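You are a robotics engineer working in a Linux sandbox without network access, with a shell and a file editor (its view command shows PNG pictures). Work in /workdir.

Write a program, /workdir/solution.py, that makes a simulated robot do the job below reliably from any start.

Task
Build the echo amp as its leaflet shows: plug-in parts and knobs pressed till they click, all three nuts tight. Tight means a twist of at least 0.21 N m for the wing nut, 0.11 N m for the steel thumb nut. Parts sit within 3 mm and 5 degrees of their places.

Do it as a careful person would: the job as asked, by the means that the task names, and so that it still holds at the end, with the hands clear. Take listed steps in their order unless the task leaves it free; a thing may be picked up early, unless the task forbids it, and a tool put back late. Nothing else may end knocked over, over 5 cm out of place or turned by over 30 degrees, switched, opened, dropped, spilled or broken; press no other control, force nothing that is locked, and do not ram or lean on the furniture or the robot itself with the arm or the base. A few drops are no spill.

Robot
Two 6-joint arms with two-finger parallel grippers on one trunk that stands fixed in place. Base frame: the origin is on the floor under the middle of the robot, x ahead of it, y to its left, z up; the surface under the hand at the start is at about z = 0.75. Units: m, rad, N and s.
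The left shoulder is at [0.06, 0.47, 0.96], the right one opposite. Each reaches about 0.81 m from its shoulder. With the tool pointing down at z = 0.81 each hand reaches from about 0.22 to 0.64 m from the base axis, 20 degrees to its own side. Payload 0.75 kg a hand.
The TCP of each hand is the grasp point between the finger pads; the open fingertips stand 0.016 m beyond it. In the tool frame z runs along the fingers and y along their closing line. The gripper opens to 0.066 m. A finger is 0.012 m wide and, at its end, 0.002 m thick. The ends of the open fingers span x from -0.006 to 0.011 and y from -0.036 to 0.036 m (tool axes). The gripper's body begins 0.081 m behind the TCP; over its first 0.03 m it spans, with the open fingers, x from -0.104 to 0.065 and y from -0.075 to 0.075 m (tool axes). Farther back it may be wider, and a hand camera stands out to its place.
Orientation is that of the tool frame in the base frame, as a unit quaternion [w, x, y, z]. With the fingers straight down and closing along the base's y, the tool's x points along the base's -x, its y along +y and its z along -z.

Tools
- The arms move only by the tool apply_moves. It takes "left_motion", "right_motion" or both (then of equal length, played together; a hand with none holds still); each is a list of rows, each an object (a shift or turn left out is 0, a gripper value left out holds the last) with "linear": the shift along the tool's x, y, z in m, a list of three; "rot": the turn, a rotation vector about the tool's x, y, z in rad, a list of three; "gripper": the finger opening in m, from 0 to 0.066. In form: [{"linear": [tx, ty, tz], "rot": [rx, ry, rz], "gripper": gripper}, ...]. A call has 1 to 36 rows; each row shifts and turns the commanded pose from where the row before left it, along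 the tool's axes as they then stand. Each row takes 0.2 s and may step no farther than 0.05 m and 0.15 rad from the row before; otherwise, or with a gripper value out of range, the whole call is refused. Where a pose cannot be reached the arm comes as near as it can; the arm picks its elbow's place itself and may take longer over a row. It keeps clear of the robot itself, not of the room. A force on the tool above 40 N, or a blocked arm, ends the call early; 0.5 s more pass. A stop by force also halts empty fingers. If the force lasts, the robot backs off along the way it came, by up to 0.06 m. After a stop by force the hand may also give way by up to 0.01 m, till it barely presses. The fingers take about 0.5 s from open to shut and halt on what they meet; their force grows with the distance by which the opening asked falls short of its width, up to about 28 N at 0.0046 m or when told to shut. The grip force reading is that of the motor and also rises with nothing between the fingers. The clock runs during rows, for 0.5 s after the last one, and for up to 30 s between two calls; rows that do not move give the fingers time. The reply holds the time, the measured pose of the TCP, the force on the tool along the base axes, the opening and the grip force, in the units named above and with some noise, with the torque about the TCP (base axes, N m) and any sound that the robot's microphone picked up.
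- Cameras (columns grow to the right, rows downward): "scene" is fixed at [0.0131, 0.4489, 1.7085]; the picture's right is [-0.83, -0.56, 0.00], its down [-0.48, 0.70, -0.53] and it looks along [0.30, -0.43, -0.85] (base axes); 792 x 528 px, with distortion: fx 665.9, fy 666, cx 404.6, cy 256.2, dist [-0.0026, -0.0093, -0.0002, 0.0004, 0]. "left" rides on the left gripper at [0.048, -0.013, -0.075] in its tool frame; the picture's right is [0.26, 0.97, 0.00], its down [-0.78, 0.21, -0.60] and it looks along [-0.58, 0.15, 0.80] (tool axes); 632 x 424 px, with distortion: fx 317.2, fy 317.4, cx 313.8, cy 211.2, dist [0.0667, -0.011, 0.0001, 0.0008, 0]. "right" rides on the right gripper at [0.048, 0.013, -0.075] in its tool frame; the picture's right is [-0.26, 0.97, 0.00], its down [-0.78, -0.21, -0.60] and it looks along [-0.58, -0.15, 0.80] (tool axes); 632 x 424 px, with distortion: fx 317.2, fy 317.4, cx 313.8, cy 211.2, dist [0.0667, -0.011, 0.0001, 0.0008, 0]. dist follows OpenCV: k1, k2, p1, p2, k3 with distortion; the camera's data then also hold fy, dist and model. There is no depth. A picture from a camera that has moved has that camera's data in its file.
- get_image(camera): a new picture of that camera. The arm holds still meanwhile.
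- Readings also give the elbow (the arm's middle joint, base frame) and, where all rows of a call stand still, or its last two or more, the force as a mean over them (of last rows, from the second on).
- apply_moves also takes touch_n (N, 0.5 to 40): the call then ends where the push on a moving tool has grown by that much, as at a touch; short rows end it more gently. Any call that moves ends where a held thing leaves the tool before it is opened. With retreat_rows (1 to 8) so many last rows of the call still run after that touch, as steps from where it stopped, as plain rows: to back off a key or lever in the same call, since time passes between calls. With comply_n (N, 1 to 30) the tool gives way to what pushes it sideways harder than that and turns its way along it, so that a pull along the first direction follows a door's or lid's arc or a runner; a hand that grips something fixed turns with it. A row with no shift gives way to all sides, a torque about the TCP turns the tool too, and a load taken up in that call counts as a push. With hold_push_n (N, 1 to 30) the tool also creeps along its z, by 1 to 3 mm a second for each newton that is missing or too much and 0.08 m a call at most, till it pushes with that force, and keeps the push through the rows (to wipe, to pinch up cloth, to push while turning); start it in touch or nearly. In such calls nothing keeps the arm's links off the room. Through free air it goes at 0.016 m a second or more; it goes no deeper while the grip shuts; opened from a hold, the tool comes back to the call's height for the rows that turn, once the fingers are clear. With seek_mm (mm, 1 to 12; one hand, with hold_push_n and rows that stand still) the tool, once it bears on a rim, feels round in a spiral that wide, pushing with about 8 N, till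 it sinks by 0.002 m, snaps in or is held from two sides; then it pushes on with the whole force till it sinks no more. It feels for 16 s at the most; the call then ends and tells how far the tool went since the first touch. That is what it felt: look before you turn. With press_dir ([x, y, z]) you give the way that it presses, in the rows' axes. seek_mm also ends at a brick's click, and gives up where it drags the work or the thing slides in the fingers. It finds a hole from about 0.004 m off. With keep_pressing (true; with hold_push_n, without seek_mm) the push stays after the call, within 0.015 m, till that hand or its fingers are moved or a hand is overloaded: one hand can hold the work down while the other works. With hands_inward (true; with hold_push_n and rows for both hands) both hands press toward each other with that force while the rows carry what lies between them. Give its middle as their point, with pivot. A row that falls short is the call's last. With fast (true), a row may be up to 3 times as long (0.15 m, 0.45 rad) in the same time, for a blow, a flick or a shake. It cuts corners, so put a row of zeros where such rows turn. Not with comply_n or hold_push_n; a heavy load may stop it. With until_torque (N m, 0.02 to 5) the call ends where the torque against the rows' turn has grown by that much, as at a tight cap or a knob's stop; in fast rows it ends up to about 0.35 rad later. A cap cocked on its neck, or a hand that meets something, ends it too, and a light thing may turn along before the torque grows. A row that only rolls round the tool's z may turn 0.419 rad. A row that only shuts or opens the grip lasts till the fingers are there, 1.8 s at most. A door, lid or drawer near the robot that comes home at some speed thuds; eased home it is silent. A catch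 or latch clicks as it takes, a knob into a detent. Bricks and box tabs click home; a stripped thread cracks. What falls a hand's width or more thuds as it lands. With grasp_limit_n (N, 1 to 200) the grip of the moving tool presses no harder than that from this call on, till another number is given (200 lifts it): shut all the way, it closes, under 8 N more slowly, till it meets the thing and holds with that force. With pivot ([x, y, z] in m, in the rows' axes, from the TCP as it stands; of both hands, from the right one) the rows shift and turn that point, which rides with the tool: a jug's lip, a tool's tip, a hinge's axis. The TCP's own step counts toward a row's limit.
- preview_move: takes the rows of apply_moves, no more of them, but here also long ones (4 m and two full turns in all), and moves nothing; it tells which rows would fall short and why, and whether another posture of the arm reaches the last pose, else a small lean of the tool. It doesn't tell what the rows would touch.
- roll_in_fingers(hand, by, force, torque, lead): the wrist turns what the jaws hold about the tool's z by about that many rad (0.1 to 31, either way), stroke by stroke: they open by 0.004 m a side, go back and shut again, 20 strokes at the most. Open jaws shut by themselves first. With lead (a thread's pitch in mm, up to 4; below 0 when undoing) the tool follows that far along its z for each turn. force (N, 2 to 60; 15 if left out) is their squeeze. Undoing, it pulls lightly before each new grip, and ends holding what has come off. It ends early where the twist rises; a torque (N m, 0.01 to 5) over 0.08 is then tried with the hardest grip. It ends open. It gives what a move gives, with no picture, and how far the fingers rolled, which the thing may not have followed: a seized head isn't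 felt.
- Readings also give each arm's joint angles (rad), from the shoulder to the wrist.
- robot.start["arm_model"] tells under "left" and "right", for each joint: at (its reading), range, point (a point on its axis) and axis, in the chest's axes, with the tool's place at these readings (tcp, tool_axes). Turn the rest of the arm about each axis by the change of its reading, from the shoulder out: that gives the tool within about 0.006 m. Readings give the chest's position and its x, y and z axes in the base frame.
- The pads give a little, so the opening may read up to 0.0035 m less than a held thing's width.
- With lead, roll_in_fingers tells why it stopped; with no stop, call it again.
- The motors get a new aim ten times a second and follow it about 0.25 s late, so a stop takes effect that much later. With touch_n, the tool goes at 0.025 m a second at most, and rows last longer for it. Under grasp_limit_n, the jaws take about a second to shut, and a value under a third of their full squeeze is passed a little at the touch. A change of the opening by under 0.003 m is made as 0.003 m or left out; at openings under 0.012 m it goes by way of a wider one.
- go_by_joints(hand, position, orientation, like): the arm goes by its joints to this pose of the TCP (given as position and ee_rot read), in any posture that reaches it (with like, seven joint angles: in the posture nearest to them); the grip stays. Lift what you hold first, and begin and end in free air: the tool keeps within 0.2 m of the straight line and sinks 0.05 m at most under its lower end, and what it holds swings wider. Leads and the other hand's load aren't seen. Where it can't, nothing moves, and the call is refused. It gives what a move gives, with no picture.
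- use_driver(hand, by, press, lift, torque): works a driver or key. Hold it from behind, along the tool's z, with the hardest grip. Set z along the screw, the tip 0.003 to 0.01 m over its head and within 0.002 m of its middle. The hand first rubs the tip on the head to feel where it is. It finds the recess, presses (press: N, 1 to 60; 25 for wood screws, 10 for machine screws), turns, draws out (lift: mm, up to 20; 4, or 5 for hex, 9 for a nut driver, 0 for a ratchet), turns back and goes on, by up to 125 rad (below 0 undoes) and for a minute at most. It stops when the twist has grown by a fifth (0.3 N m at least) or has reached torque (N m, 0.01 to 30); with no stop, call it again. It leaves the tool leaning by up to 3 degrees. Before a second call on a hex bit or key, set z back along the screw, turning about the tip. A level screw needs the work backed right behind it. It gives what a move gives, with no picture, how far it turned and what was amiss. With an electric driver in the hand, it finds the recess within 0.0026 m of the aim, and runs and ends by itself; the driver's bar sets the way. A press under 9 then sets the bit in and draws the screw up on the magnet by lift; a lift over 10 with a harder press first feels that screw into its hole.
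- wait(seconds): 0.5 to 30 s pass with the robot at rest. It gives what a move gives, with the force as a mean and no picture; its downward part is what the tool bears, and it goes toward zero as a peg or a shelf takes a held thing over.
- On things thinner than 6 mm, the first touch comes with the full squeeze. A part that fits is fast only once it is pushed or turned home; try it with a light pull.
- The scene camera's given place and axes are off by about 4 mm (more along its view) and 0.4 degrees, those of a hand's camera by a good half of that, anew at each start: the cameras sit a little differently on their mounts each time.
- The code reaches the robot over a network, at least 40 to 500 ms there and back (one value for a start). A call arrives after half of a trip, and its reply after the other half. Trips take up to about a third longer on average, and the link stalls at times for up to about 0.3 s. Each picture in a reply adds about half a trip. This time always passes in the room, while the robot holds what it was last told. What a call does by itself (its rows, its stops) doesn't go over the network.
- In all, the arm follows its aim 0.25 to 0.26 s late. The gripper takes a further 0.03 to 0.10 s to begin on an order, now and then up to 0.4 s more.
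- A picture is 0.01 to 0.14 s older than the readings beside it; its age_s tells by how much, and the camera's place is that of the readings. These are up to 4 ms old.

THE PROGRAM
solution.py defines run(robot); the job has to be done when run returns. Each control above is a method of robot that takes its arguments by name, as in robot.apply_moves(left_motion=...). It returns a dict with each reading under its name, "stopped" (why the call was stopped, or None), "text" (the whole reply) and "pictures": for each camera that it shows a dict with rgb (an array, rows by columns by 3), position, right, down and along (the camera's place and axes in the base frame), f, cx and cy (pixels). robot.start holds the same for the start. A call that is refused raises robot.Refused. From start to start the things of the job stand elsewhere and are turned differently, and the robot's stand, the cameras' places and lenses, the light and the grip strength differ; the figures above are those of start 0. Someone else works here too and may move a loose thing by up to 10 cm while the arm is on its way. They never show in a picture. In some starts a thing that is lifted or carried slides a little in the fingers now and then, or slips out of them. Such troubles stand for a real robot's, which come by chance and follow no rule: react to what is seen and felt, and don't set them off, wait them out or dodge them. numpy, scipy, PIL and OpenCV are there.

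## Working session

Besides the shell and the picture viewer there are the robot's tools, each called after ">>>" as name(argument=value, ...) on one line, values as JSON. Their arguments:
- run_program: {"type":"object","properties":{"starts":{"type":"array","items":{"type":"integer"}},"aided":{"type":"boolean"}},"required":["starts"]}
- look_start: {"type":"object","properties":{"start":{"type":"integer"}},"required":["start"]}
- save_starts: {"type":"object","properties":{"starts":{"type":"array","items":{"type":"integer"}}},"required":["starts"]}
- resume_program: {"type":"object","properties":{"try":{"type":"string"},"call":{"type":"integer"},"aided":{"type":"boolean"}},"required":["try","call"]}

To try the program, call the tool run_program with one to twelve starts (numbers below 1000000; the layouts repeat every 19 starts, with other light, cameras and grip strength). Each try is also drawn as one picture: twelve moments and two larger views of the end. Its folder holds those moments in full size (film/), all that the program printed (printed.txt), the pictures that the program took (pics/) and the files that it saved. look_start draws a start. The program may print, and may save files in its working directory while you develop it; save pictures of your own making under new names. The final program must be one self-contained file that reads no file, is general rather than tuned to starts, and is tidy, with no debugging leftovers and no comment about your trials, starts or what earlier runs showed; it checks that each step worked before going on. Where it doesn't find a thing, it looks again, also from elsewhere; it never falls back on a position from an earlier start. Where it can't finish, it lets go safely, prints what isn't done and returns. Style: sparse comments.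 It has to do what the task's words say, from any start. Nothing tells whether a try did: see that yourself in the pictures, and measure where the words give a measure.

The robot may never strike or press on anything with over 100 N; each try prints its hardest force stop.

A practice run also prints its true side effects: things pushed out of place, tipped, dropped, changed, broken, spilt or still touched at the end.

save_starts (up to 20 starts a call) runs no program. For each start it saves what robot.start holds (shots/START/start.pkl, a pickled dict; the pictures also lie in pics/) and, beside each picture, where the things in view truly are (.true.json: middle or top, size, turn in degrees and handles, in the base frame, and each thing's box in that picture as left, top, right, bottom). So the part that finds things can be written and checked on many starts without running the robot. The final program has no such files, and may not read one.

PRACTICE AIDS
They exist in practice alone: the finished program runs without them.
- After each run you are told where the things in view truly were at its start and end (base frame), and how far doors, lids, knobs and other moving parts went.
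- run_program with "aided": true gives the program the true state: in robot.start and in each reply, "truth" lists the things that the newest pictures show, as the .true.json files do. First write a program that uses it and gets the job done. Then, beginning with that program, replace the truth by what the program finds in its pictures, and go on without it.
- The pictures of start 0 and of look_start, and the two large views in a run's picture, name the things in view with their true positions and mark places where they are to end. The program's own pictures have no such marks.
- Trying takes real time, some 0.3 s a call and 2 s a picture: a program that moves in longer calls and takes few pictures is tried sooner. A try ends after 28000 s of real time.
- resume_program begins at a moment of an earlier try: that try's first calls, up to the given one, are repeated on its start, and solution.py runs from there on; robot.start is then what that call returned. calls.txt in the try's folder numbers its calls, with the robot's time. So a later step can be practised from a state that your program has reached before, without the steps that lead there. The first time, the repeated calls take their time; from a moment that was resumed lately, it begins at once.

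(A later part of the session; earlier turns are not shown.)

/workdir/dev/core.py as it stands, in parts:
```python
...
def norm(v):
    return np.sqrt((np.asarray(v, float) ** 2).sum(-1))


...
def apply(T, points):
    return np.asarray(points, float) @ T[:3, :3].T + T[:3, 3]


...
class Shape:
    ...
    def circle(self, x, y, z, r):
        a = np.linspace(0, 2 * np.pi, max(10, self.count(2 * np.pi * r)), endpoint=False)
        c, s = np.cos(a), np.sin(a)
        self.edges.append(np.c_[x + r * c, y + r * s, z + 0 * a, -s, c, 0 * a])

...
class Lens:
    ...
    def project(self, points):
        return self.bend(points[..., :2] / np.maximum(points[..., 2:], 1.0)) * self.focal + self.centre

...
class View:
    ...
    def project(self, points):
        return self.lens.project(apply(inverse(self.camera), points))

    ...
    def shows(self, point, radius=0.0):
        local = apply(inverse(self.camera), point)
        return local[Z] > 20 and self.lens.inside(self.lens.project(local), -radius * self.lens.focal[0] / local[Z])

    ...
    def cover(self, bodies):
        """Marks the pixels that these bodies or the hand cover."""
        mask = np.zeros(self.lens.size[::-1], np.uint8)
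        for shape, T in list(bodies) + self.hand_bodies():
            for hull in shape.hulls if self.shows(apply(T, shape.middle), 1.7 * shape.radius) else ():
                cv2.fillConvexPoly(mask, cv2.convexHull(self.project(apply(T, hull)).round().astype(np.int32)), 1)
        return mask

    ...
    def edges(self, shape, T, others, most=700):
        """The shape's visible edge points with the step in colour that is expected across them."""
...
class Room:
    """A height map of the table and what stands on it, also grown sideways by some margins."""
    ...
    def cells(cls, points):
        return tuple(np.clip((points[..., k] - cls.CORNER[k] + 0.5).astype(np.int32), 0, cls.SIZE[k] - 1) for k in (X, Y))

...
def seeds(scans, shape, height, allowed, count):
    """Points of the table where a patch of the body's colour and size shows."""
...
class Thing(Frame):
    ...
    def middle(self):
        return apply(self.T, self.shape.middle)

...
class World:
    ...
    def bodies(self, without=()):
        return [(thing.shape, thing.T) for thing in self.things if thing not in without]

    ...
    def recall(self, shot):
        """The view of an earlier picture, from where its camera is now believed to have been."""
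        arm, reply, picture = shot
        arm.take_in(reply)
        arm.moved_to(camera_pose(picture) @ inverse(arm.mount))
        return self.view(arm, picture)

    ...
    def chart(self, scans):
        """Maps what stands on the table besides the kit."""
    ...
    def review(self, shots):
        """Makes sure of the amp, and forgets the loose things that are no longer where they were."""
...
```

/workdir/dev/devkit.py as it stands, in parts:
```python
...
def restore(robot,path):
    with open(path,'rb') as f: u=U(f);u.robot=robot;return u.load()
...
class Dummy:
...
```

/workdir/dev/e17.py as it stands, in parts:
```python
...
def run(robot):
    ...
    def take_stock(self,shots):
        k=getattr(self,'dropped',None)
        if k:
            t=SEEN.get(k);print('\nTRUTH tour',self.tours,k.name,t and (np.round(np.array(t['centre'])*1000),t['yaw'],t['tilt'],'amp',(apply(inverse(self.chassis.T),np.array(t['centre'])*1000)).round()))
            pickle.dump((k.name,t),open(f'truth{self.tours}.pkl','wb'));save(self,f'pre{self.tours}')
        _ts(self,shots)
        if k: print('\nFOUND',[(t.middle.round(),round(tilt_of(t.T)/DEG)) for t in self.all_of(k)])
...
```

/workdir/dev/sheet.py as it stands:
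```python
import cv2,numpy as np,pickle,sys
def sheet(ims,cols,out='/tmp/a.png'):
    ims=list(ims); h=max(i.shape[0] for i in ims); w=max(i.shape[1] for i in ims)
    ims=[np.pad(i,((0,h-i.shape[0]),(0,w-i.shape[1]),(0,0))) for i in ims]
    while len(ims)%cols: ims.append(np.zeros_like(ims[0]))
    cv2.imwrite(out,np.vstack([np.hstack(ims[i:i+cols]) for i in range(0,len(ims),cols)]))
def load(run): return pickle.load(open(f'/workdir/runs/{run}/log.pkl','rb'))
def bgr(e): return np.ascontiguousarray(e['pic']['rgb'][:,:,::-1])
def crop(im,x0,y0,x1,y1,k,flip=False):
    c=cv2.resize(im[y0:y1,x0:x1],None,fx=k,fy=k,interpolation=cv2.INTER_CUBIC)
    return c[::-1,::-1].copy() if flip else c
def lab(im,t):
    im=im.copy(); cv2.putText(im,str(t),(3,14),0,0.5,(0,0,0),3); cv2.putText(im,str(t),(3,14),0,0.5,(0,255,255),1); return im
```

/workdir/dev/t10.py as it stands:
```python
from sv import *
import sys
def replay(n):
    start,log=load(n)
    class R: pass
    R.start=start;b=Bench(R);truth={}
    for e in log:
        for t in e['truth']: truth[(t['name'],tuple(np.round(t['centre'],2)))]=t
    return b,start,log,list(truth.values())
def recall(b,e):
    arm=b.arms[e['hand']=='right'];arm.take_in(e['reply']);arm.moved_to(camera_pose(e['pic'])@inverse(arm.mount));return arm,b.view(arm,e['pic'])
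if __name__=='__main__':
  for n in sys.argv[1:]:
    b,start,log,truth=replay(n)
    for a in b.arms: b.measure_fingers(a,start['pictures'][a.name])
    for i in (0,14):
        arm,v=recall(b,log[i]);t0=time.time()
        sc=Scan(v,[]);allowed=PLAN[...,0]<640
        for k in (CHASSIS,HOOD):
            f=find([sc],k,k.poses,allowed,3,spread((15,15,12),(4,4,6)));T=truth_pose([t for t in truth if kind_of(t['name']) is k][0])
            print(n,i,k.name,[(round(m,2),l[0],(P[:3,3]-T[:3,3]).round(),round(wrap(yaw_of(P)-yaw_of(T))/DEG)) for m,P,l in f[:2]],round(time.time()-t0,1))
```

View /tmp/a.png

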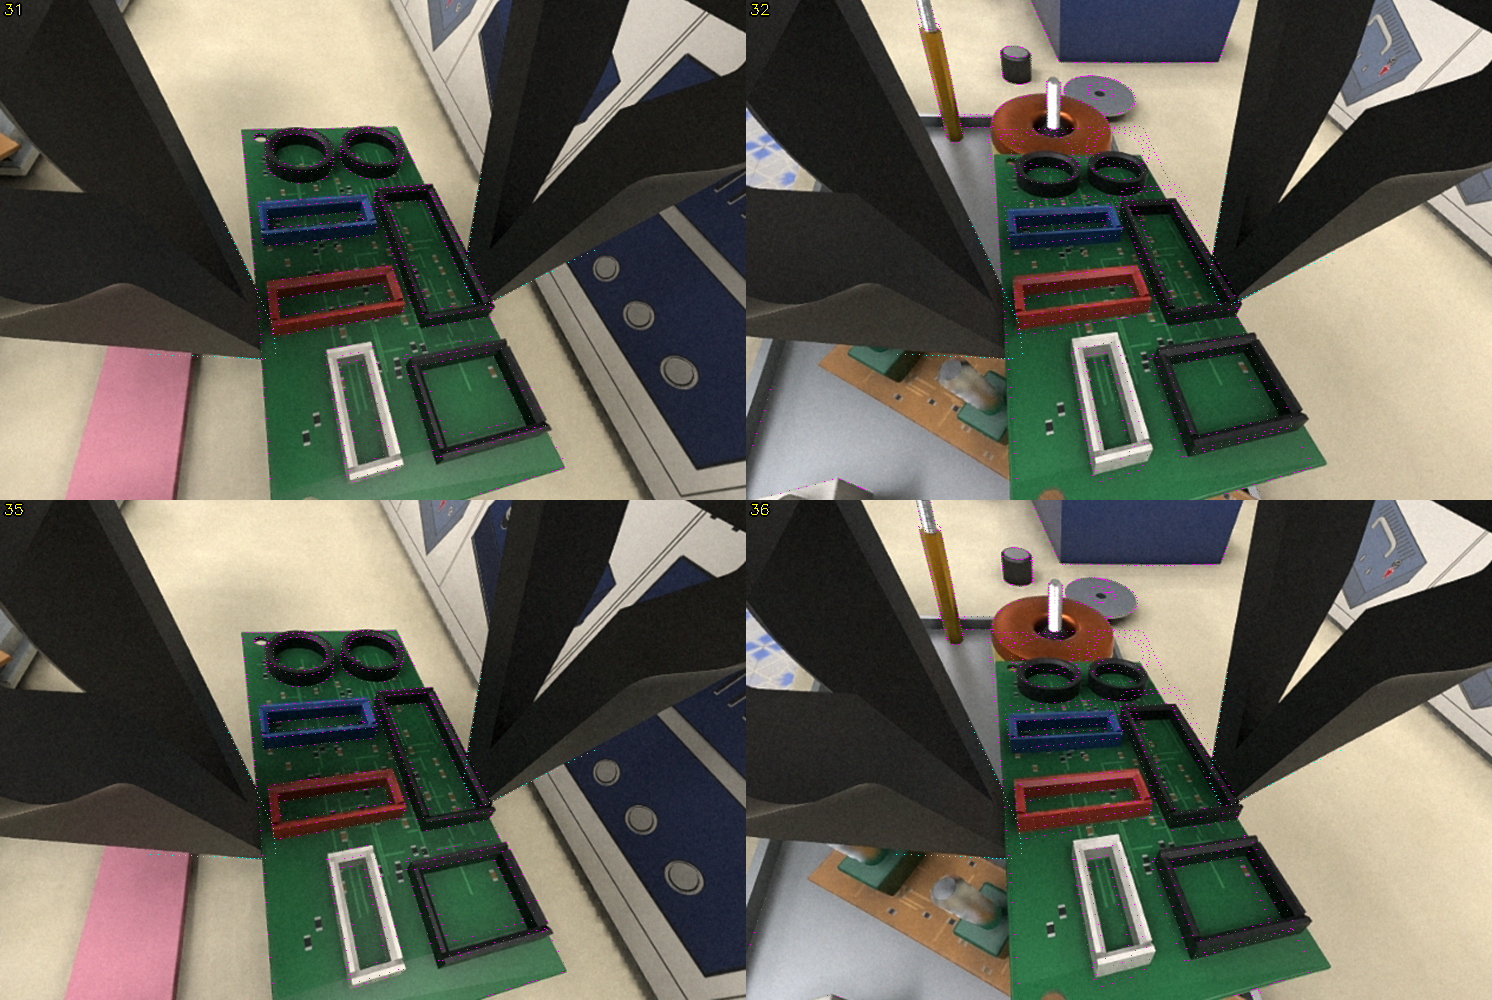

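```bash
cd /workdir/dev; cat src/p3_vision.py; sed -n 1,40p t11.py; grep -n "^def \|^class \|    def " src/p1_geom.py
```

```text
# ---------------------------------------------------------------- seeing

# Stresses differences of hue over those of brightness, which shadows make too.
HUES = np.float32(np.eye(3) - 0.67 * np.outer(unit(BENCH[:3]), unit(BENCH[:3])))


def shade(rgb):
    """Two hues and the brightness of colours, as logarithms against the table's."""
    logs = np.log((np.asarray(rgb, np.float32)[..., :3] + 14) / (np.float32(BENCH[:3]) + 14))
    return logs @ np.float32([[1, 0, 1 / 3], [-1, -1, 1 / 3], [0, 1, 1 / 3]])


def strangeness(shades):
    """From 0 for bare table, lit or in shadow, to 1 for anything else."""
    light = np.maximum(shades[..., 2] - 0.15, 0) / 0.08 + np.maximum(-0.55 - shades[..., 2], 0) / 0.2
    return 1 - np.exp(-(((shades[..., 0] / 0.04) ** 2 + (shades[..., 1] / 0.06) ** 2) ** 2 + light ** 2))


def likeness(shades, colour):
    """How well shades of a picture pass for a colour."""
    colour = np.asarray(colour, np.float32)
    own, mirrors = shade(colour), colour[..., 3] > 0
    hue = np.where(mirrors, 0.16, 0.13 + 0.3 * np.hypot(own[..., 0], own[..., 1]))
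    off = shades - own
    light = np.where(mirrors, np.where(off[..., 2] > 0, 0.2, 1.1), 0.65)
    return np.exp(-(off[..., 0] ** 2 + off[..., 1] ** 2) / hue ** 2 - (off[..., 2] / light) ** 2)


def pixel_grid(columns, rows):
    return np.stack(np.meshgrid(columns, rows), -1).astype(np.float32)


class Lens:
    def __init__(self, picture):
        self.focal = np.array([picture["f"], picture.get("fy", picture["f"])], float)
        self.centre = np.array([picture["cx"], picture["cy"]], float)
        self.dist = np.array(picture.get("dist", np.zeros(5)), float)
        self.size = np.array(picture["rgb"].shape[1::-1])

    def bend(self, n):
        k1, k2, p1, p2, k3 = self.dist
        x, y = n[..., 0], n[..., 1]
        r2 = np.minimum(x * x + y * y, 3.0)
        gain = 1 + r2 * (k1 + r2 * (k2 + r2 * k3))
        return np.stack([x * gain + 2 * p1 * x * y + p2 * (r2 + 2 * x * x),
                         y * gain + 2 * p2 * x * y + p1 * (r2 + 2 * y * y)], -1)

    def project(self, points):
        return self.bend(points[..., :2] / np.maximum(points[..., 2:], 1.0)) * self.focal + self.centre

    def rays(self, pixels):
        target = (np.asarray(pixels, float) - self.centre) / self.focal
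        n = target
        for _ in range(4):
            n = n + target - self.bend(n)
        return unit(np.concatenate([n, np.ones_like(n[..., :1])], -1))

    def inside(self, pixels, margin=2):
        return ((pixels > margin) & (pixels < self.size - 1 - margin)).all(-1)


def sample(image, pixels):
    pixels = np.asarray(pixels, np.float32)
    return cv2.remap(image, pixels[..., 0], pixels[..., 1], cv2.INTER_LINEAR, borderMode=cv2.BORDER_CONSTANT)


class Fit:
    """A pose found in a picture, with what the picture alone tells about it."""

    def __init__(self, T, info=None, pull=None, share=0.0, count=0):
        self.T, self.share, self.count = T, share, count
        self.info = np.zeros((6, 6)) if info is None else info
        self.pull = np.zeros(6) if pull is None else pull


class View:
    """A picture, the pose of its camera and the bodies (shape, pose) of the hand that took it."""

    def __init__(self, picture, camera, own=(), gain=(1, 1, 1)):
        self.lens, self.camera, self.own = Lens(picture), camera, list(own)
        self.rgb = np.ascontiguousarray(picture["rgb"], np.uint8)
        self.gain = self.balance(np.float32(gain))
        self.slopes = [cv2.Scharr(self.rgb, cv2.CV_16S, dx, 1 - dx) for dx in (1, 0)]

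    def balance(self, gain):
        """The gains that give the table its known colour."""
        pixels = pixel_grid(*(np.arange(4, size, 8) for size in self.lens.size))
        x, y, _ = self.on_level(pixels, TABLE_Z).T
        colours = self.rgb[4::8, 4::8][((x > TABLE_EDGE) & (x < 560) & (y > -540) & (y < 430)).T]
        for tolerance in (0.14, 0.06, 0.03):
            shades = shade(colours * gain)
            bare = (norm(shades[:, :2]) < tolerance) & (shades[:, 2] > -0.6)
            if bare.sum() > 200:
                gain = gain * np.float32(BENCH[:3] / np.median(colours[bare] * gain, axis=0))
        return gain

    def shades(self, pixels):
        return shade(sample(self.rgb, pixels) * self.gain)

    def project(self, points):
        return self.lens.project(apply(inverse(self.camera), points))

    def rays(self, pixels):
        return self.lens.rays(pixels) @ self.camera[:3, :3].T

    def on_level(self, pixels, z):
        rays, eye = self.rays(pixels), self.camera[:3, 3]
        return eye + rays * (z - eye[2]) / np.minimum(rays[..., 2:], -1e-3)

    def shows(self, point, radius=0.0):
        local = apply(inverse(self.camera), point)
        return local[Z] > 20 and self.lens.inside(self.lens.project(local), -radius * self.lens.focal[0] / local[Z])

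    def hand_bodies(self):
        return [(shape, self.camera @ T) for shape, T in self.own]

    def cover(self, bodies):
        """Marks the pixels that these bodies or the hand cover."""
        mask = np.zeros(self.lens.size[::-1], np.uint8)
        for shape, T in list(bodies) + self.hand_bodies():
            for hull in shape.hulls if self.shows(apply(T, shape.middle), 1.7 * shape.radius) else ():
                cv2.fillConvexPoly(mask, cv2.convexHull(self.project(apply(T, hull)).round().astype(np.int32)), 1)
        return mask

    def render(self, rays, bodies):
        """Along each ray: the distance, the index of the body (-1 for the table) and its colour."""
        eye = self.camera[:3, 3]
        depth, index = np.full(len(rays), 1e5), np.full(len(rays), -1)
        colour = np.tile(np.array(BENCH, float), (len(rays), 1))
        for k, (shape, T) in enumerate(bodies):
            offset = apply(T, shape.middle) - eye
            near = np.nonzero(offset @ offset - (rays @ offset) ** 2 < shape.radius ** 2)[0]
            if len(near):
                i, t, solid, normal = shape.cast(apply(inverse(T), eye), rays[near] @ T[:3, :3])
                front = t < depth[near[i]]
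                i = near[i[front]]
                depth[i], index[i], colour[i] = t[front], k, shape.colours[solid[front]]
                colour[i, :3] *= np.where(colour[i, 3] < 0, 0.9, 0.76 + 0.24 * normal[front] @ T[2, :3])[:, None]
        return depth, index, colour

    def normals(self, points, tangents):
        pixels = self.project(points)
        step = self.project(points + 0.1 * tangents) - pixels
        return pixels, unit(step[:, ::-1] * (1, -1)), 10 * norm(step)

    def edges(self, shape, T, others, most=700):
        """The shape's visible edge points with the step in colour that is expected across them."""
        eye = self.camera[:3, 3]
        local, tangents = shape.outline(apply(inverse(T), eye))
        points = apply(T, local)
        pixels, normals, scale = self.normals(points, tangents @ T[:3, :3].T)
        lot = np.arange(len(points)) * 0.6180339887 % 1
        ahead = (points - eye) @ self.camera[:3, 2] > 20
        keep = np.nonzero(ahead & self.lens.inside(pixels) & (lot < scale * shape.step / 2.5))[0]
        bodies = [(shape, T)] + list(others) + self.hand_bodies()
        depth = self.render(unit(points[keep] - eye), bodies)[0]
        keep = keep[depth > norm(points[keep] - eye) - 0.6]
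        keep = keep[np.argsort(lot[keep])[:most]]
        sides = pixels[keep] + normals[keep] * np.array([1.0, -1.0])[:, None, None]
        depth, index, colour = self.render(self.rays(sides.reshape(-1, 2)), bodies)
        depth, index, colour = depth.reshape(2, -1), index.reshape(2, -1), colour.reshape(2, -1, 4)
        step = colour[0, :, :3] - colour[1, :, :3]
        floor = (index < 0).any(0) & (self.on_level(pixels[keep], TABLE_Z)[:, X] < TABLE_EDGE)
        vague = floor | (colour[..., 3].max(0) > 0) | ((index > len(others)).any(0) & (norm(step) < 110))
        hidden = ((index > 0) & (depth < norm(points[keep] - eye) - 2)).any(0)
        good = (norm(step) > 8) & ~hidden
        sure = np.where(vague | (norm(step) < 45), 0, norm(step) / (norm(step @ HUES) ** 2 + 1))[:, None] * (step @ HUES)
        self.kept = keep[good]  # DEV
        return local[keep[good]], tangents[keep[good]], sure[good]

    def response(self, pixels, normals, sure):
        """Strength of the expected edge at pixels (edges by places by 2)."""
        slope = sum(sample(s, pixels) * n[:, None, None] for s, n in zip(self.slopes, normals.T.astype(np.float32)))
        slope *= self.gain / 32
        hues = slope @ HUES
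        size, hue_size = (np.sqrt(np.einsum("npc,npc->np", s, s)) for s in (slope, hues))
        signed = np.einsum("npc,nc->np", hues, sure.astype(np.float32))
        return np.where(sure.any(1)[:, None], np.maximum(1.4 * signed - 0.4 * hue_size * norm(sure)[:, None], 0), size)

    def best_shift(self, pixels, normals, sure, reach):
        """The shift in the picture, within reach pixels, under which the edges match best."""
        pick = np.arange(0, len(pixels), max(1, len(pixels) // 110))
        pixels, normals, sure = pixels[pick], normals[pick], sure[pick]
        steps = np.arange(-reach, reach + 0.1, 1.5 if reach < 25 else 2.0)
        shifts = np.stack(np.meshgrid(steps, steps), -1).reshape(-1, 2)
        shifts = shifts[norm(shifts) <= reach]
        spots = pixels[:, None] + shifts
        strength = self.response(spots, normals, sure)
        across = self.response(spots, normals[:, ::-1] * (1, -1), 0 * sure)
        strength = np.maximum(strength - 0.6 * across, 0)
        score = (strength / (strength + 8)).mean(0) * (1 - 0.1 * (norm(shifts) / reach) ** 2)
        return shifts[score.argmax()], score.max()

    def jacobian(self, points, origin):
        """How pixels move under a twist about origin."""
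        local = apply(inverse(self.camera), points)
        n = local[:, :2] / local[:, 2:]
        axes = self.camera[:3, :3].T
        scale = self.lens.focal * (1 + 2 * self.lens.dist[0] * (n ** 2).sum(1, keepdims=True)) / local[:, 2:]
        by_shift = (axes[:2] - n[..., None] * axes[2]) * scale[..., None]
        return np.concatenate([by_shift, np.cross((points - origin)[:, None], by_shift)], 2)

    def track(self, shape, prior, cov, others=(), reach=0, start=None):
        """Fits the shape's edges to the picture; cov is the covariance of a twist away from prior."""
        T = prior if start is None else start
        stiffness = np.linalg.inv(cov + spread(0.01, 0.005))
        fit = Fit(T)
        for radius in ([0] if reach else []) + ([8.0] if reach > 12 and shape.radius > 50 else []) + [4.0, 2.5, 1.6]:
            if radius != 1.6:
                local, tangents, sure = self.edges(shape, T, others, 700 if radius == 2.5 else 300)
            if len(local) < 8:
                return Fit(T)
            points = apply(T, local)
            pixels, normals, _ = self.normals(points, tangents @ T[:3, :3].T)
            J = self.jacobian(points, T[:3, 3])
            away = twist_between(prior, T)
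            if not radius:
                shift, _ = self.best_shift(pixels, normals, sure, reach)
                J = J.reshape(-1, 6) / np.sqrt(len(local))
                want = np.tile(shift, len(local)) / np.sqrt(len(local))
                T = nudged(T, np.linalg.solve(J.T @ J + stiffness, J.T @ want - stiffness @ away))
                continue
            J = np.einsum("nc,ncj->nj", normals, J)
            offsets = np.arange(-radius - 0.5, radius + 0.6, 0.5)
            strength = self.response(pixels[:, None] + offsets[:, None] * normals[:, None], normals, sure)
            left, mid, right = strength[:, :-2], strength[:, 1:-1], strength[:, 2:]
            peaks = np.where((mid >= left) & (mid > right), mid / (mid + 8), 0)
            places = offsets[1:-1] + 0.25 * (right - left) / np.maximum(2 * mid - left - right, 1e-3)
            twist, rows = np.zeros(6), np.arange(len(local))
            for width in np.linspace(radius, 0.35 * radius, 5):
                miss = places - (J @ twist)[:, None]
                merit = peaks ** 2 / (1 + (miss / width) ** 2) ** 2
                best = merit.argmax(1)
                weight, found = 2 * merit[rows, best], np.where(peaks[rows, best] > 0, places[rows, best], 0)
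                info, pull = J.T @ (J * weight[:, None]), J.T @ (weight * found)
                twist = np.linalg.solve(info + stiffness, pull - stiffness @ away)
            T = nudged(T, twist)
            matched = (np.abs(found - J @ twist) < 1.0) & (peaks[rows, best] > 0.3)
            share = np.average(matched, weights=np.where(sure.any(1), 1, 0.4))
            fit = Fit(T, info, pull - info @ twist, share, int(matched.sum()))
            fit.debug = (self.kept, pixels + normals * found[:, None], normals, weight, matched)  # DEV
        return fit


from t10 import *
import contextlib
def chk(b,truth,kinds):
    out=''
    for k in kinds:
        ts=[t for t in truth if kind_of(t['name']) is k];got=b.all_of(k)
        for t in ts:
            T=truth_pose(t);g=min(got,key=lambda g:norm(g.middle-apply(T,k.shape.middle)),default=None)
            if g is None: out+=f' {k.name[:5]} MISSING';continue
            d=g.middle-apply(T,k.shape.middle);per=2*np.pi/len(k.turns) if t['tilt']<45 else np.pi
            dy=wrap(yaw_of(g.T)-yaw_of(T),per)/DEG if per>1 else 0
            bad=norm(d)>6 or abs(dy)>6 or abs(tilt_of(g.T)/DEG-t['tilt'])>10
            if norm(d)>15 or abs(dy)>5 or abs(tilt_of(g.T)/DEG-t['tilt'])>10: out+=f' {k.name[:5]}{d.round()}{dy:.0f}/{tilt_of(g.T)/DEG-t["tilt"]:.0f}'
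    return out
def prep(n):
    b,start,log,truth=replay(n)
    for a in b.arms: b.measure_fingers(a,start['pictures'][a.name])
    shots=[(b.arms[e['hand']=='right'],e['reply'],e['pic']) for e in log]
    return b,shots,truth
if __name__=='__main__':
  for n in sys.argv[1:]:
    b,shots,truth=prep(n);t0=time.time()
    b.anchor(shots)
    allowed=PLAN[...,0]<660
    for k in (HOOD,MAIN,TONE):
        b.discover(shots,b.scans(shots),k,1,allowed)
    print(n,chk(b,truth,(CHASSIS,HOOD,MAIN,TONE)),round(time.time()-t0))
    for t in b.things: t.fit=None
    class Rb: calls=0
    for a in b.arms: a.robot=b.robot
    with open(f'/tmp/big{n}.state','wb') as f: p=P(f);p.robot=b.robot;p.dump(b)
21:class Failed(Exception):
25:class Stopped(Failed):
29:class Overloaded(Stopped):
35:def norm(v):
39:def unit(v):
44:def wrap(angle, period=2 * np.pi):
48:def turn(vector):
52:def turn_vector(R):
56:def about(axis, angle):
66:def skew(v):
70:def pose(p=(0, 0, 0), R=np.eye(3)):
76:def spin(angle):
80:def inverse(T):
84:def apply(T, points):
88:def placed(poses, points):
93:def shifted(T, shift):
97:def raised(T, height):
101:def nudged(T, twist):
106:def twist_between(A, B):
110:def lever(origin, point):
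117:def spread(shift, angle):
122:def yaw_of(T):
126:def tilt_of(T):
130:class Shape:
135:    def __init__(self, step):
139:    def count(self, length):
142:    def line(self, a, b):
148:    def circle(self, x, y, z, r):
153:    def add(self, planes, corners, colour, drum=(0, 0, 1e4, 0)):
160:    def box(self, x, y, width, depth, z0, z1, colour, edges=True):
169:    def drum(self, x, y, r, z0, z1, colour, bore=0, rims=(0, 1), sides=True):
180:    def spot(self, x, y, r, z, colour):
183:    def frame(self, x, y, width, depth, wall, z0, z1, colour):
195:    def wedge(self, corners, colour):
199:    def done(self):
212:    def footprint(self, margin=0.0, count=2):
217:    def outline(self, eye):
229:    def cast(self, eye, rays):
```

```bash
cd /workdir/runs; for d in 058*; do grep -A4 "^TRUTH" $d/log.txt | grep "^TRUTH\|^FOUND" | paste - - | sed "s/array//g; s/TRUTH tour//; s/  */ /g" | awk -v d=${d#058_start} '{print d, $0}' | cut -c1-150; done | grep -v ", 0, 'amp'.*, [0-4])\]" 
```

```text
114  2 ring transformer (([374., 168., 763.]), 123.0, 180, 'amp', ([-174., 50., 12.]))	FOUND [(([376., 166., 763.]), 0)]
116  6 hood (([418., 213., 802.]), -12.0, 5, 'amp', ([-169., 75., 52.]))	FOUND [(([426., 208., 801.]), 5)]
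118  7 hood (([424., 73., 812.]), -93.0, 14, 'amp', ([-67., 102., 62.]))	FOUND [(([429., 73., 795.]), 5)]
118  8 hood (([424., 73., 812.]), -93.0, 14, 'amp', ([-68., 101., 62.]))	FOUND [(([420., 74., 810.]), 15)]
118  9 hood (([424., 73., 812.]), -93.0, 14, 'amp', ([-67., 101., 62.]))	FOUND [(([420., 74., 811.]), 14)]
120  4 tone board (([ 470., -297., 785.]), 12.0, 4, 'amp', ([282., 129., 36.]))	FOUND [(([ 475., -290., 784.]), 4)]
120  6 hood (([419., 51., 811.]), -87.0, 8, 'amp', ([-60., 50., 61.]))	
122  5 tone board (([ 461., -200., 766.]), 178.0, 123, 'amp', ([215., 130., 16.]))	FOUND [(([ 466., -199., 766.]), 118)]
122  6 tone board (([ 461., -200., 766.]), 178.0, 123, 'amp', ([215., 130., 17.]))	FOUND [(([ 467., -199., 766.]), 119)]
122  7 tone board (([ 461., -200., 766.]), 178.0, 123, 'amp', ([215., 130., 17.]))	FOUND [(([ 467., -198., 766.]), 121)]
122  9 hood (([485., 302., 795.]), -89.0, 0, 'amp', ([-287., 161., 45.]))	
124  6 ring transformer (([354., 142., 778.]), 155.0, 90, 'amp', ([-131., 35., 28.]))	FOUND []
124  7 ring transformer (([354., 142., 778.]), 155.0, 90, 'amp', ([-131., 35., 28.]))	FOUND []
124  8 clamp disc (([577., 296., 754.]), 172.0, 0, 'amp', ([-244., 281., 4.]))	FOUND []
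124  9 clamp disc (([577., 296., 754.]), 172.0, 0, 'amp', ([-244., 281., 4.]))	FOUND []
126  4 clamp disc (([442., 167., 754.]), 17.0, 180, 'amp', ([-132., 70., 4.]))	FOUND [(([441., 165., 760.]), 1)]
126  5 clamp disc (([445., 167., 754.]), 16.0, 180, 'amp', ([-132., 73., 4.]))	FOUND [(([443., 165., 761.]), 0)]
126  6 clamp disc (([443., 167., 754.]), 15.0, 180, 'amp', ([-132., 71., 4.]))	FOUND [(([443., 165., 761.]), 0)]
126  7 tone board (([375., -31., 787.]), -53.0, 19, 'amp', ([69., 12., 37.]))	FOUND []
126  11 hood (([390., 51., 814.]), -86.0, 12, 'amp', ([-14., 24., 64.]))	TRUTH tour 12 hood (([390., 51., 814.]), -86.0, 12, 'amp', ([-14., 24., 64.])
126 FOUND [(([389., 48., 812.]), 12)]	 13 hood (([390., 51., 814.]), -86.0, 12, 'amp', ([-14., 23., 64.]))
126 FOUND [(([389., 48., 812.]), 12)]	
128  2 ring transformer (([442., 132., 780.]), -178.0, 23, 'amp', ([-36., -6., 30.]))	FOUND []
128  3 ring transformer (([442., 132., 780.]), -178.0, 23, 'amp', ([-36., -7., 30.]))	FOUND []
129  2 ring transformer (([300., 24., 785.]), -52.0, 90, 'amp', ([64., 36., 34.]))	FOUND []
129  3 ring transformer (([300., 24., 785.]), -52.0, 90, 'amp', ([61., 38., 35.]))	FOUND []
131  2 ring transformer (([408., 20., 770.]), -3.0, 0, 'amp', ([-45., -15., 20.]))	FOUND []
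131  3 ring transformer (([408., 20., 770.]), -3.0, 0, 'amp', ([-44., -16., 20.]))	FOUND []
```

```bash
cd /workdir/dev; cat > t35.py <<'E'
# offline drop cases
from t11 import *
from sheet import sheet,lab
def case(start,k,run='058'):
    d=glob.glob(f'/workdir/runs/{run}_start{start}')[0]
    b=restore(Dummy(),f'{d}/pre{k}.state');_,log=pickle.load(open(f'{d}/tour{k}.pkl','rb'))
    for e in log: e['pic']['rgb']=cv2.imdecode(e['pic']['rgb'],1)
    shots=[([a for a in b.arms if a.name==e['hand']][0],e['reply'],e['pic']) for e in log]
    name,t=pickle.load(open(f'{d}/truth{k}.pkl','rb'))
    return b,shots,KINDS[name],t
def crops(b,shots,p,n=5,r=70,thing=None):
    out=[]
    for s in shots:
        v=b.recall(s)
        if v.shows(p,-15):
            u=v.project(p);d=norm(v.camera[:3,3]-p)
            if v.cover([])[int(u[1]),int(u[0])]: continue
            k=300/(2*r*317/d);M=np.array([[k,0,150-k*u[0]],[0,k,150-k*u[1]]])
            im=cv2.warpAffine(np.clip(v.rgb*v.gain,0,255).astype(np.uint8)[:,:,::-1],M,(300,300),flags=cv2.INTER_CUBIC).copy()
            if thing is not None:
                l,_,_=v.edges(*thing,b.bodies([t for t in b.things if t.shape is thing[0]]),3000)
                if len(l):
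                    for q in v.project(apply(thing[1],l)): cv2.circle(im,tuple((M@np.r_[q,1]).round().astype(int)),0,(255,0,255),-1)
            out.append((d,im))
    out=[im for _,im in sorted(out,key=first)[:n]]
    return out+[np.zeros((300,300,3),np.uint8)]*(n-len(out))
if __name__=='__main__':
    ims=[]
    for spec in sys.argv[1:]:
        b,shots,kind,t=case(*spec.split(':'));ims+=[lab(im,spec) for im in crops(b,shots,np.array(t['centre'])*1000)]
    sheet(ims,5)
E
python3 t35.py 124:6 124:8 128:2 129:2 126:7
```

```text
(no output)
```

View /tmp/a.png

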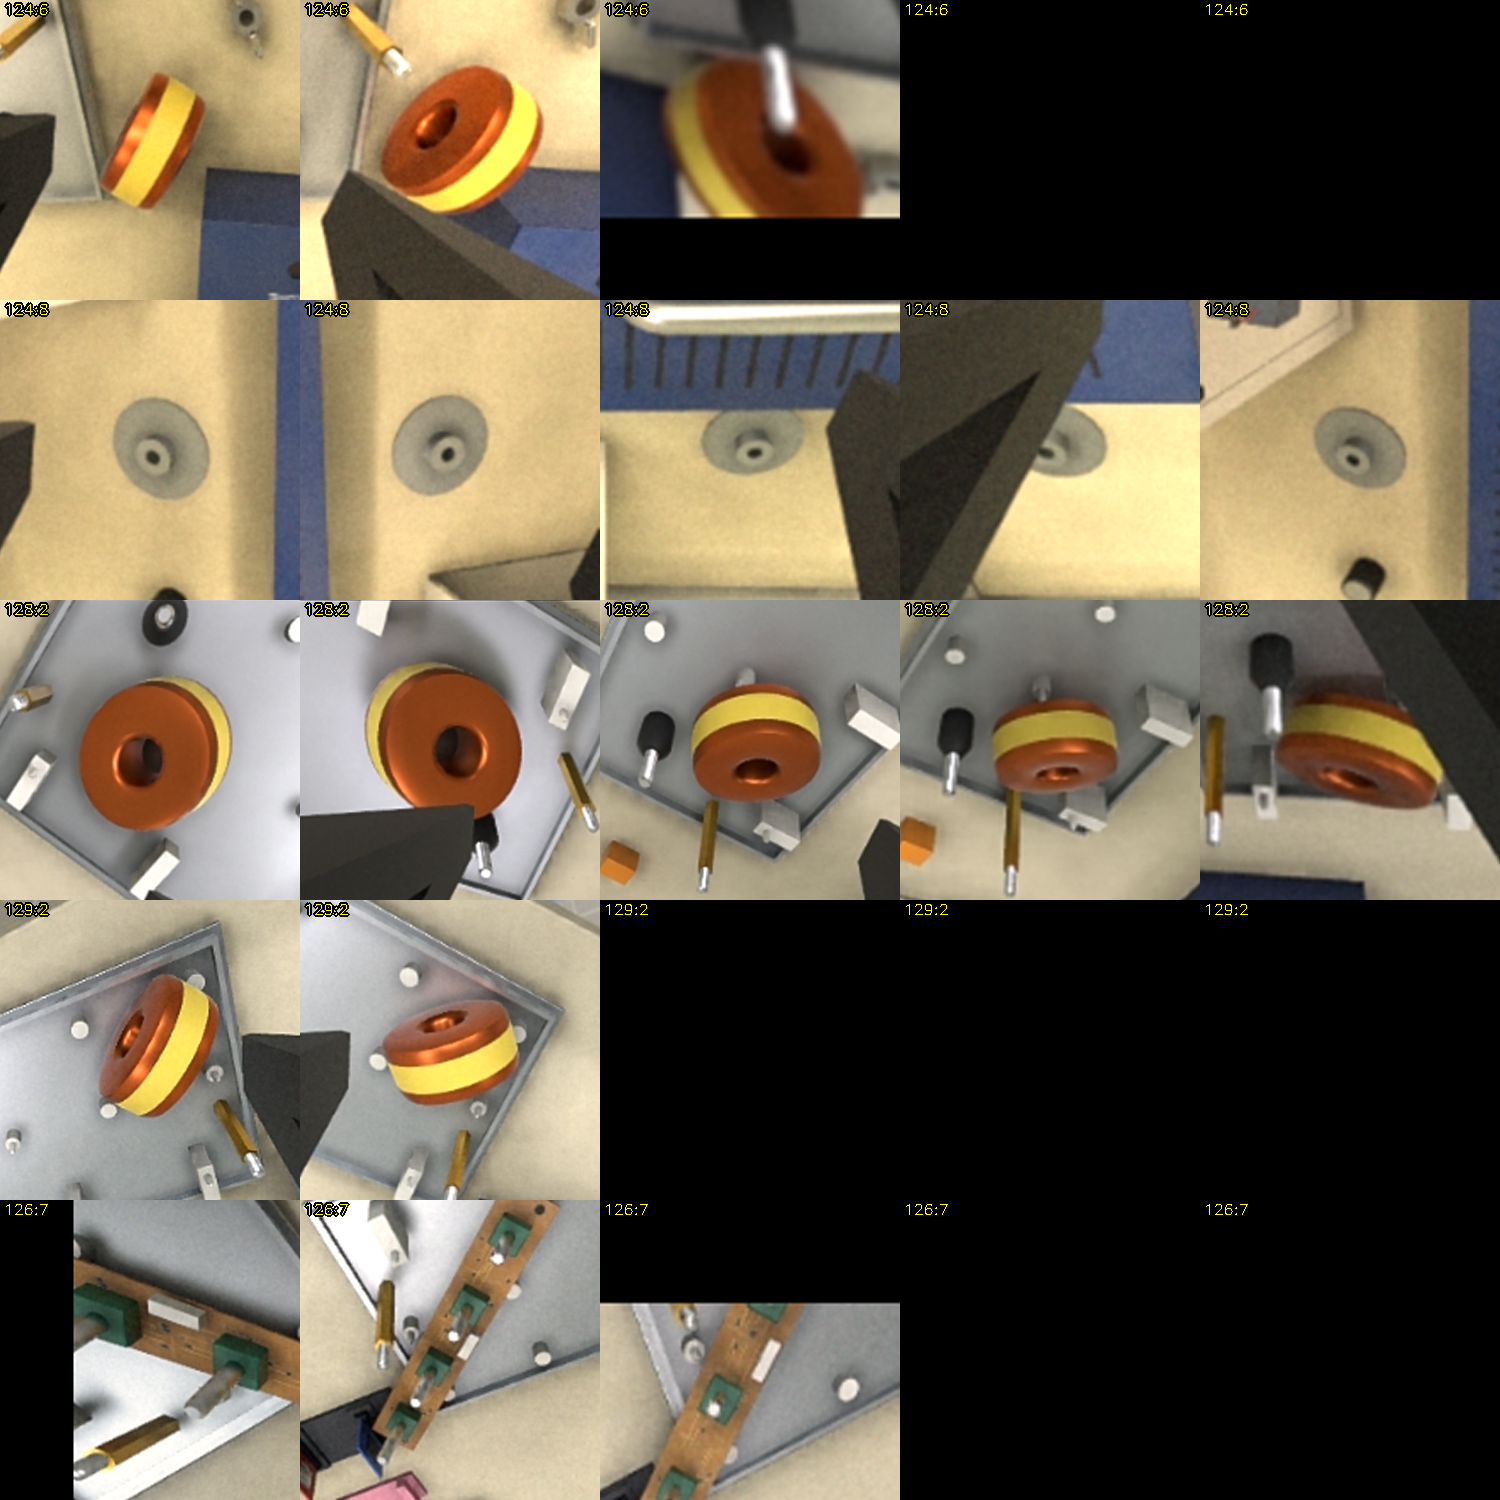

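```bash
cd /workdir/runs; grep -v "^    #" 058_start124/log.txt | cut -c1-200 | grep -v "^SAVED\|^$" | sed -n 12,110p
```

```text
  v3 r|fuse 0.82/49 0.3 5.4
  v4 r|fuse 0.81/84 1.7 0.1
PLAN ring transformer left grip 0 56 tilt 1 at [308.  90. 750.] stop (array([300., 340., 750.]), 0) cost 4.1 0.1s
FAIL Failed('the ring transformer is not where it was') lose:1570 < check:1887 < take:1890 < lift:2088 < clear_away:2066 < make_room:2321 < work:2381
Setback: the ring transformer is not where it was.
|ring 1.52* 0.39 0.15
   berth [-100.  -30.    0.] 8.5 ['ring transformer']
PLAN ring transformer right grip 0 56 tilt 8 at [311.  39. 747.] stop (array([ 310., -300.,  750.]), 0) cost 4.3 0.2s
  v5 r|ring  NO 0.17/20 0.0 0.0
FAIL Failed('the ring transformer is not in the fingers as it was') check_grip:1915 < lift:2090 < clear_away:2066 < make_room:2321 < work:2381
Setback: the ring transformer is not in the fingers as it was.
|ring 1.36* 0.55 0.12
   berth [-100.  -30.    0.] 8.5 ['ring transformer']
PLAN ring transformer left grip 0 56 tilt 2 at [313.  39. 750.] stop (array([300., 340., 750.]), 0) cost 4.3 0.1s
  v6 l|ring  0.92/109 0.8 0.5
  v7 l|ring  0.93/111 0.2 0.2
  v8 l|ring  0.91/105 4.4 0.3
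  v9 l|chass 0.89/196 2.5 0.4
   haul left [-100.  -30.    0.] [ 0.  -0.1  0.1] 7.8
  v10 l|chass 0.89/189 1.5 0.8
   haul left [-33.  -2.   0.] [ 0.  -0.2  2.3] 7.8
  v11 l|chass 0.90/180 1.3 0.3
   haul left [19. 12.  0.] [ 0.1 -0.4  2.4] 7.8
  v12 l|chass 0.91/185 1.2 0.7
   haul left [-7. -1.  0.] [ 0.  -0.2  0.4] 7.8
  v13 l|chass 0.92/519 0.2 0.1
   berth [-10.   0.   0.] 6.2 []
  v14 l|chass 0.92/212 0.7 0.3
   haul left [-10.   1.   0.] [ 0.  -0.  -0.2] 7.8
  v15 l|chass 0.92/213 0.6 0.8
   haul left [-2. -4.  0.] [ 0.1 -0.  -0.2] 7.8
  v16 l|chass 0.91/517 0.3 0.1
   berth [0. 0. 0.] 5.6 []
===== 2 ring transformer
PLAN ring transformer left grip 0 56 tilt 0 at [304. 339. 750.] stop None cost 0.0 0.1s
  v17 l|ring  0.90/107 0.4 0.1
DROP ring transformer 0.89 [363.  72. 854.]
FAIL Stopped('dropped') follow:1041 < steer:1831 < travel:1817 < enter:2121 < insert:2165 < fill:2351 < work:2383
Setback: dropped.
TRUTH tour 6 ring transformer (array([354., 142., 778.]), 155.0, 90, 'amp', array([-131.,   35.,   28.]))
|ring 0.15 0.03|ring 0.15 0.03   unconfirmed ring transformer [False, False]
FOUND []
TRUTH tour 7 ring transformer (array([354., 142., 778.]), 155.0, 90, 'amp', array([-131.,   35.,   28.]))
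|ring 0.09 0.07 0.03 0.03|ring 0.09 0.07 0.03 0.03   unconfirmed ring transformer [False, False, False]
FOUND []
   berth [0. 0. 0.] 10.6 []
===== 3 clamp disc
PLAN clamp disc left grip 0 16 tilt 1 at [586. 309. 750.] stop None cost 0.0 0.0s
  v18 l|clamp 0.85/87 0.3 1.5
DROP clamp disc 0.32 [543. 229. 856.]
FAIL Stopped('dropped') follow:1041 < steer:1831 < travel:1817 < enter:2121 < insert:2165 < fill:2351 < work:2383
Setback: dropped.
TRUTH tour 8 clamp disc (array([577., 296., 754.]), 172.0, 0, 'amp', array([-244.,  281.,    4.]))
|clam 0.62 0.58 0.54 0.36|clam 0.62 0.58 0.54 0.36   unconfirmed clamp disc [False, False, False, False]
FOUND []
TRUTH tour 9 clamp disc (array([577., 296., 754.]), 172.0, 0, 'amp', array([-244.,  281.,    4.]))
|clam 0.57 0.55 0.54 0.54 0.42|clam 0.57 0.55 0.54 0.54 0.42   unconfirmed clamp disc [False, False]
FOUND []
   berth [0. 0. 0.] 13.4 []
===== 2 ring transformer
FAIL Failed('no ring transformer is in sight') pick:2338 < fill:2346 < work:2383
Setback: no ring transformer is in sight.
```

```bash
cd /workdir/dev; cat > _t.py <<'E'
from t35 import *
b,shots,kind,t=case(124,8)
p=np.array(t['centre'])*1000
print([ (x.name,x.middle.round()) for x in b.things if norm(x.middle-p)<150], b.lost.keys(), b.in_vain)
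b.review(shots)
scans=b.scans(shots);b.chart(scans)
i,j=((p[:2]-PLAN[0,0])/PACE).astype(int);print(b.searched[i,j],b.ground[Room.cells(p)])
g=b.ground[140:700,300:1600]
im=np.clip((g-745)*8,0,255).astype(np.uint8);im=cv2.cvtColor(im,cv2.COLOR_GRAY2BGR)
cv2.circle(im,(int(p[1]+600),int(p[0]-240)),23,(0,0,255),1)
cv2.imwrite('/tmp/a.png',im[::-1,::-1])
print(np.round(seeds(scans,kind.shape,2,b.searched,12)))
E
python3 _t.py
```

```text
[('hood', array([437., 272., 794.])), ('knob', array([572., 378., 758.])), ('knob', array([557., 442., 758.]))] dict_keys([<core.Kind object at 0x7ff954812d50>, <core.Kind object at 0x7ff954812fd0>]) 2
False 749.0
[[ 374. -242.  750.]
 [ 358. -168.  750.]
 [ 424. -700.  750.]
 [ 416. -754.  750.]
 [ 540. -630.  750.]
 [ 454. -622.  750.]
 [ 596. -192.  750.]
 [ 288. -624.  750.]
 [ 370. -620.  750.]
 [ 688. -634.  750.]
 [ 662. -608.  750.]
 [ 578. -174.  750.]]
```

View /tmp/a.png

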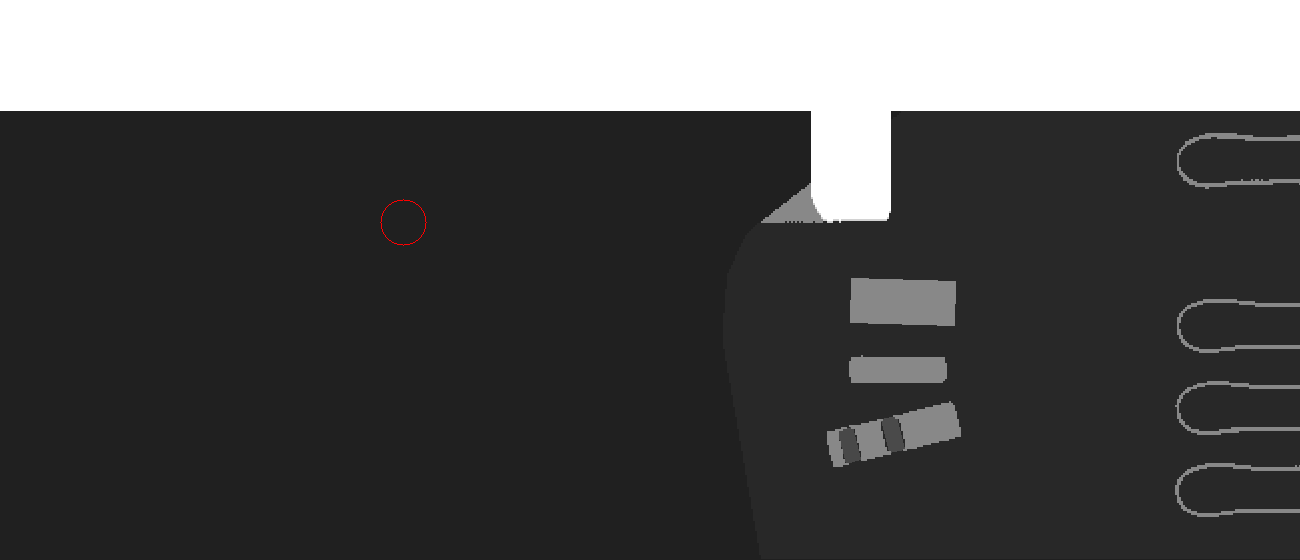

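```bash
cd /workdir/dev; cat > _t.py <<'E'
from t35 import *
for k in (6,8):
    b,shots,kind,t=case(124,k)
    print([a.gain for a in b.arms])
    for s in shots[:14:3]: print(b.recall(s).gain,end=' ')
    print()
for f in sorted(glob.glob('/workdir/runs/058_start124/*.state'),key=os.path.getmtime):
    b=restore(Dummy(),f);print(f.split('/')[-1],np.round(b.arms[0].gain,2),np.round(b.arms[1].gain,2))
E
python3 _t.py | head -24; grep -n "gain" src/p5_arm.py
```

```text
[array([1.57, 1.46, 1.24], dtype=float32), array([1.17, 1.15, 1.13], dtype=float32)]
[1.57 1.46 1.24] [1.57 1.46 1.24] [1.57 1.46 1.24] [1.57 1.46 1.24] [1.57 1.46 1.24] 
[array([1.12, 1.05, 0.88], dtype=float32), array([1.38, 1.36, 1.33], dtype=float32)]
[1.31 1.22 1.02] [1.31 1.22 1.02] [1.31 1.22 1.02] [1.31 1.22 1.02] [1.58 1.46 1.26] 
s1_0.state [1.3  1.29 1.29] [1.27 1.25 1.21]
f1.state [1.38 1.37 1.4 ] [1.27 1.25 1.21]
s1_1.state [1.33 1.32 1.34] [1.17 1.14 1.11]
f2.state [1.32 1.32 1.33] [1.37 1.36 1.34]
s1_2.state [1.22 1.22 1.23] [1.26 1.24 1.21]
f3.state [1.22 1.22 1.23] [1.34 1.32 1.31]
s1_3.state [1.29 1.29 1.29] [1.17 1.15 1.13]
s2_3.state [1.57 1.46 1.24] [1.17 1.15 1.13]
f4.state [1.57 1.46 1.24] [1.17 1.15 1.13]
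pre6.state [1.57 1.46 1.24] [1.17 1.15 1.13]
pre7.state [1.76 1.63 1.41] [1.11 1.09 1.06]
s1_4.state [1.12 1.05 0.88] [1.38 1.36 1.33]
s3_4.state [1.12 1.05 0.88] [1.38 1.36 1.33]
f5.state [1.12 1.05 0.88] [1.38 1.36 1.33]
pre8.state [1.12 1.05 0.88] [1.38 1.36 1.33]
pre9.state [1.38 1.27 1.09] [1.2  1.18 1.15]
s1_5.state [1.24 1.15 0.97] [1.17 1.15 1.12]
s2_5.state [1.24 1.15 0.97] [1.17 1.15 1.12]
f6.state [1.24 1.15 0.97] [1.17 1.15 1.12]
11:# A joint trails its aim by the sag, and by the friction band against its motion.
62:        self.read, self.q, self.lead, self.offset, self.gain = None, None, np.zeros(6), np.zeros(6), (1, 1, 1)
```

```bash
cd /workdir/dev; cat > _t.py <<'E'
from t35 import *
import re
H=lambda g:np.log([g[0]/g[1],g[2]/g[1]])
first_=[];bad=[]
for d in sorted(glob.glob('/workdir/runs/05[2-8]_*')):
    fs=sorted(glob.glob(d+'/s*.state'),key=os.path.getmtime)
    if not fs: continue
    try:
        gs=np.array([[a.gain for a in restore(Dummy(),f).arms] for f in fs])
    except Exception as e: continue
    h=np.log(gs[...,[0,2]]/gs[...,1:2]);first_+=list(h[0])
    dev=norm(h-h[0]).max(0)
    if dev.max()>.04: bad.append((d[-12:],dev.round(2),[fs[i].split('/')[-1][:-6] for i in np.nonzero(norm(h-h[0]).max(1)>.04)[0]][:4]))
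f=np.array(first_);print(len(f),f.mean(0),f.std(0),np.abs(f).max(0),norm(f).max())
for x in bad: print(x)
E
python3 _t.py
```

```text
98 [0.02 0.  ] [0.03 0.03] [0.11 0.08] 0.13166882751110953
('/052_start12', array([0.17, 0.01]), ['s2_0', 's3_0', 's4_0', 's5_0'])
('/052_start13', array([0.18, 0.18]), ['s2_0', 's1_1', 's2_1', 's3_1'])
('/052_start25', array([0.18, 0.01]), ['s2_0'])
('/052_start27', array([0.19, 0.01]), ['s2_1', 's3_1', 's4_1', 's5_1'])
('/052_start28', array([0.18, 0.01]), ['s2_0', 's3_0'])
('/052_start30', array([0.04, 0.2 ]), ['s2_0', 's3_0', 's4_0', 's5_0'])
('/052_start36', array([0.19, 0.02]), ['s2_1'])
('/054_start39', array([0.18, 0.04]), ['s2_0', 's3_0', 's4_0', 's5_0'])
('/054_start41', array([0.14, 0.07]), ['s2_0', 's6_0'])
('/054_start42', array([0.02, 0.18]), ['s2_0', 's3_0', 's4_0', 's5_0'])
('/054_start46', array([0.19, 0.02]), ['s2_0', 's3_0', 's4_0', 's5_0'])
('/054_start47', array([0.15, 0.02]), ['s2_1'])
('/054_start53', array([0.17, 0.15]), ['s3_0', 's4_0', 's5_0', 's10_2'])
('/054_start56', array([0.09, 0.01]), ['s11_3'])
('/055_start60', array([0.15, 0.04]), ['s2_0'])
('/055_start61', array([0.02, 0.18]), ['s2_0', 's3_0', 's6_1', 's7_1'])
('/055_start62', array([0.14, 0.03]), ['s2_0', 's16_2', 's17_2'])
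('/055_start63', array([0.18, 0.02]), ['s2_1', 's20_2'])
('/055_start64', array([0.17, 0.11]), ['s2_0', 's6_0'])
('/055_start66', array([0.2 , 0.02]), ['s2_0', 's3_0'])
('/055_start69', array([0.17, 0.03]), ['s2_0'])
('/055_start71', array([0.19, 0.02]), ['s13_2', 's14_2'])
('/055_start75', array([0.17, 0.02]), ['s2_0', 's10_1'])
('/057_start76', array([0.01, 0.19]), ['s2_0', 's3_0', 's4_0', 's5_0'])
('/057_start77', array([0.14, 0.02]), ['s2_0'])
('/057_start78', array([0.2 , 0.02]), ['s2_0'])
('/057_start84', array([0.18, 0.15]), ['s2_0', 's3_0', 's6_0', 's7_0'])
('/057_start86', array([0.19, 0.02]), ['s2_0', 's3_0', 's4_0', 's5_0'])
('/057_start87', array([0.04, 0.15]), ['s2_0'])
('/057_start89', array([0.02, 0.14]), ['s14_1', 's15_1'])
('/057_start91', array([0.15, 0.04]), ['s3_0', 's4_0'])
('/057_start93', array([0.21, 0.15]), ['s2_0', 's3_0', 's4_0', 's5_0'])
('058_start114', array([0.02, 0.15]), ['s2_0'])
('058_start116', array([0.19, 0.03]), ['s2_0'])
('058_start120', array([0.15, 0.04]), ['s2_0'])
('058_start122', array([0.15, 0.02]), ['s2_0'])
('058_start124', array([0.18, 0.01]), ['s2_3', 's1_4', 's3_4', 's1_5'])
('058_start126', array([0.17, 0.02]), ['s2_0', 's2_1'])
('058_start131', array([0.2 , 0.16]), ['s2_0'])
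```

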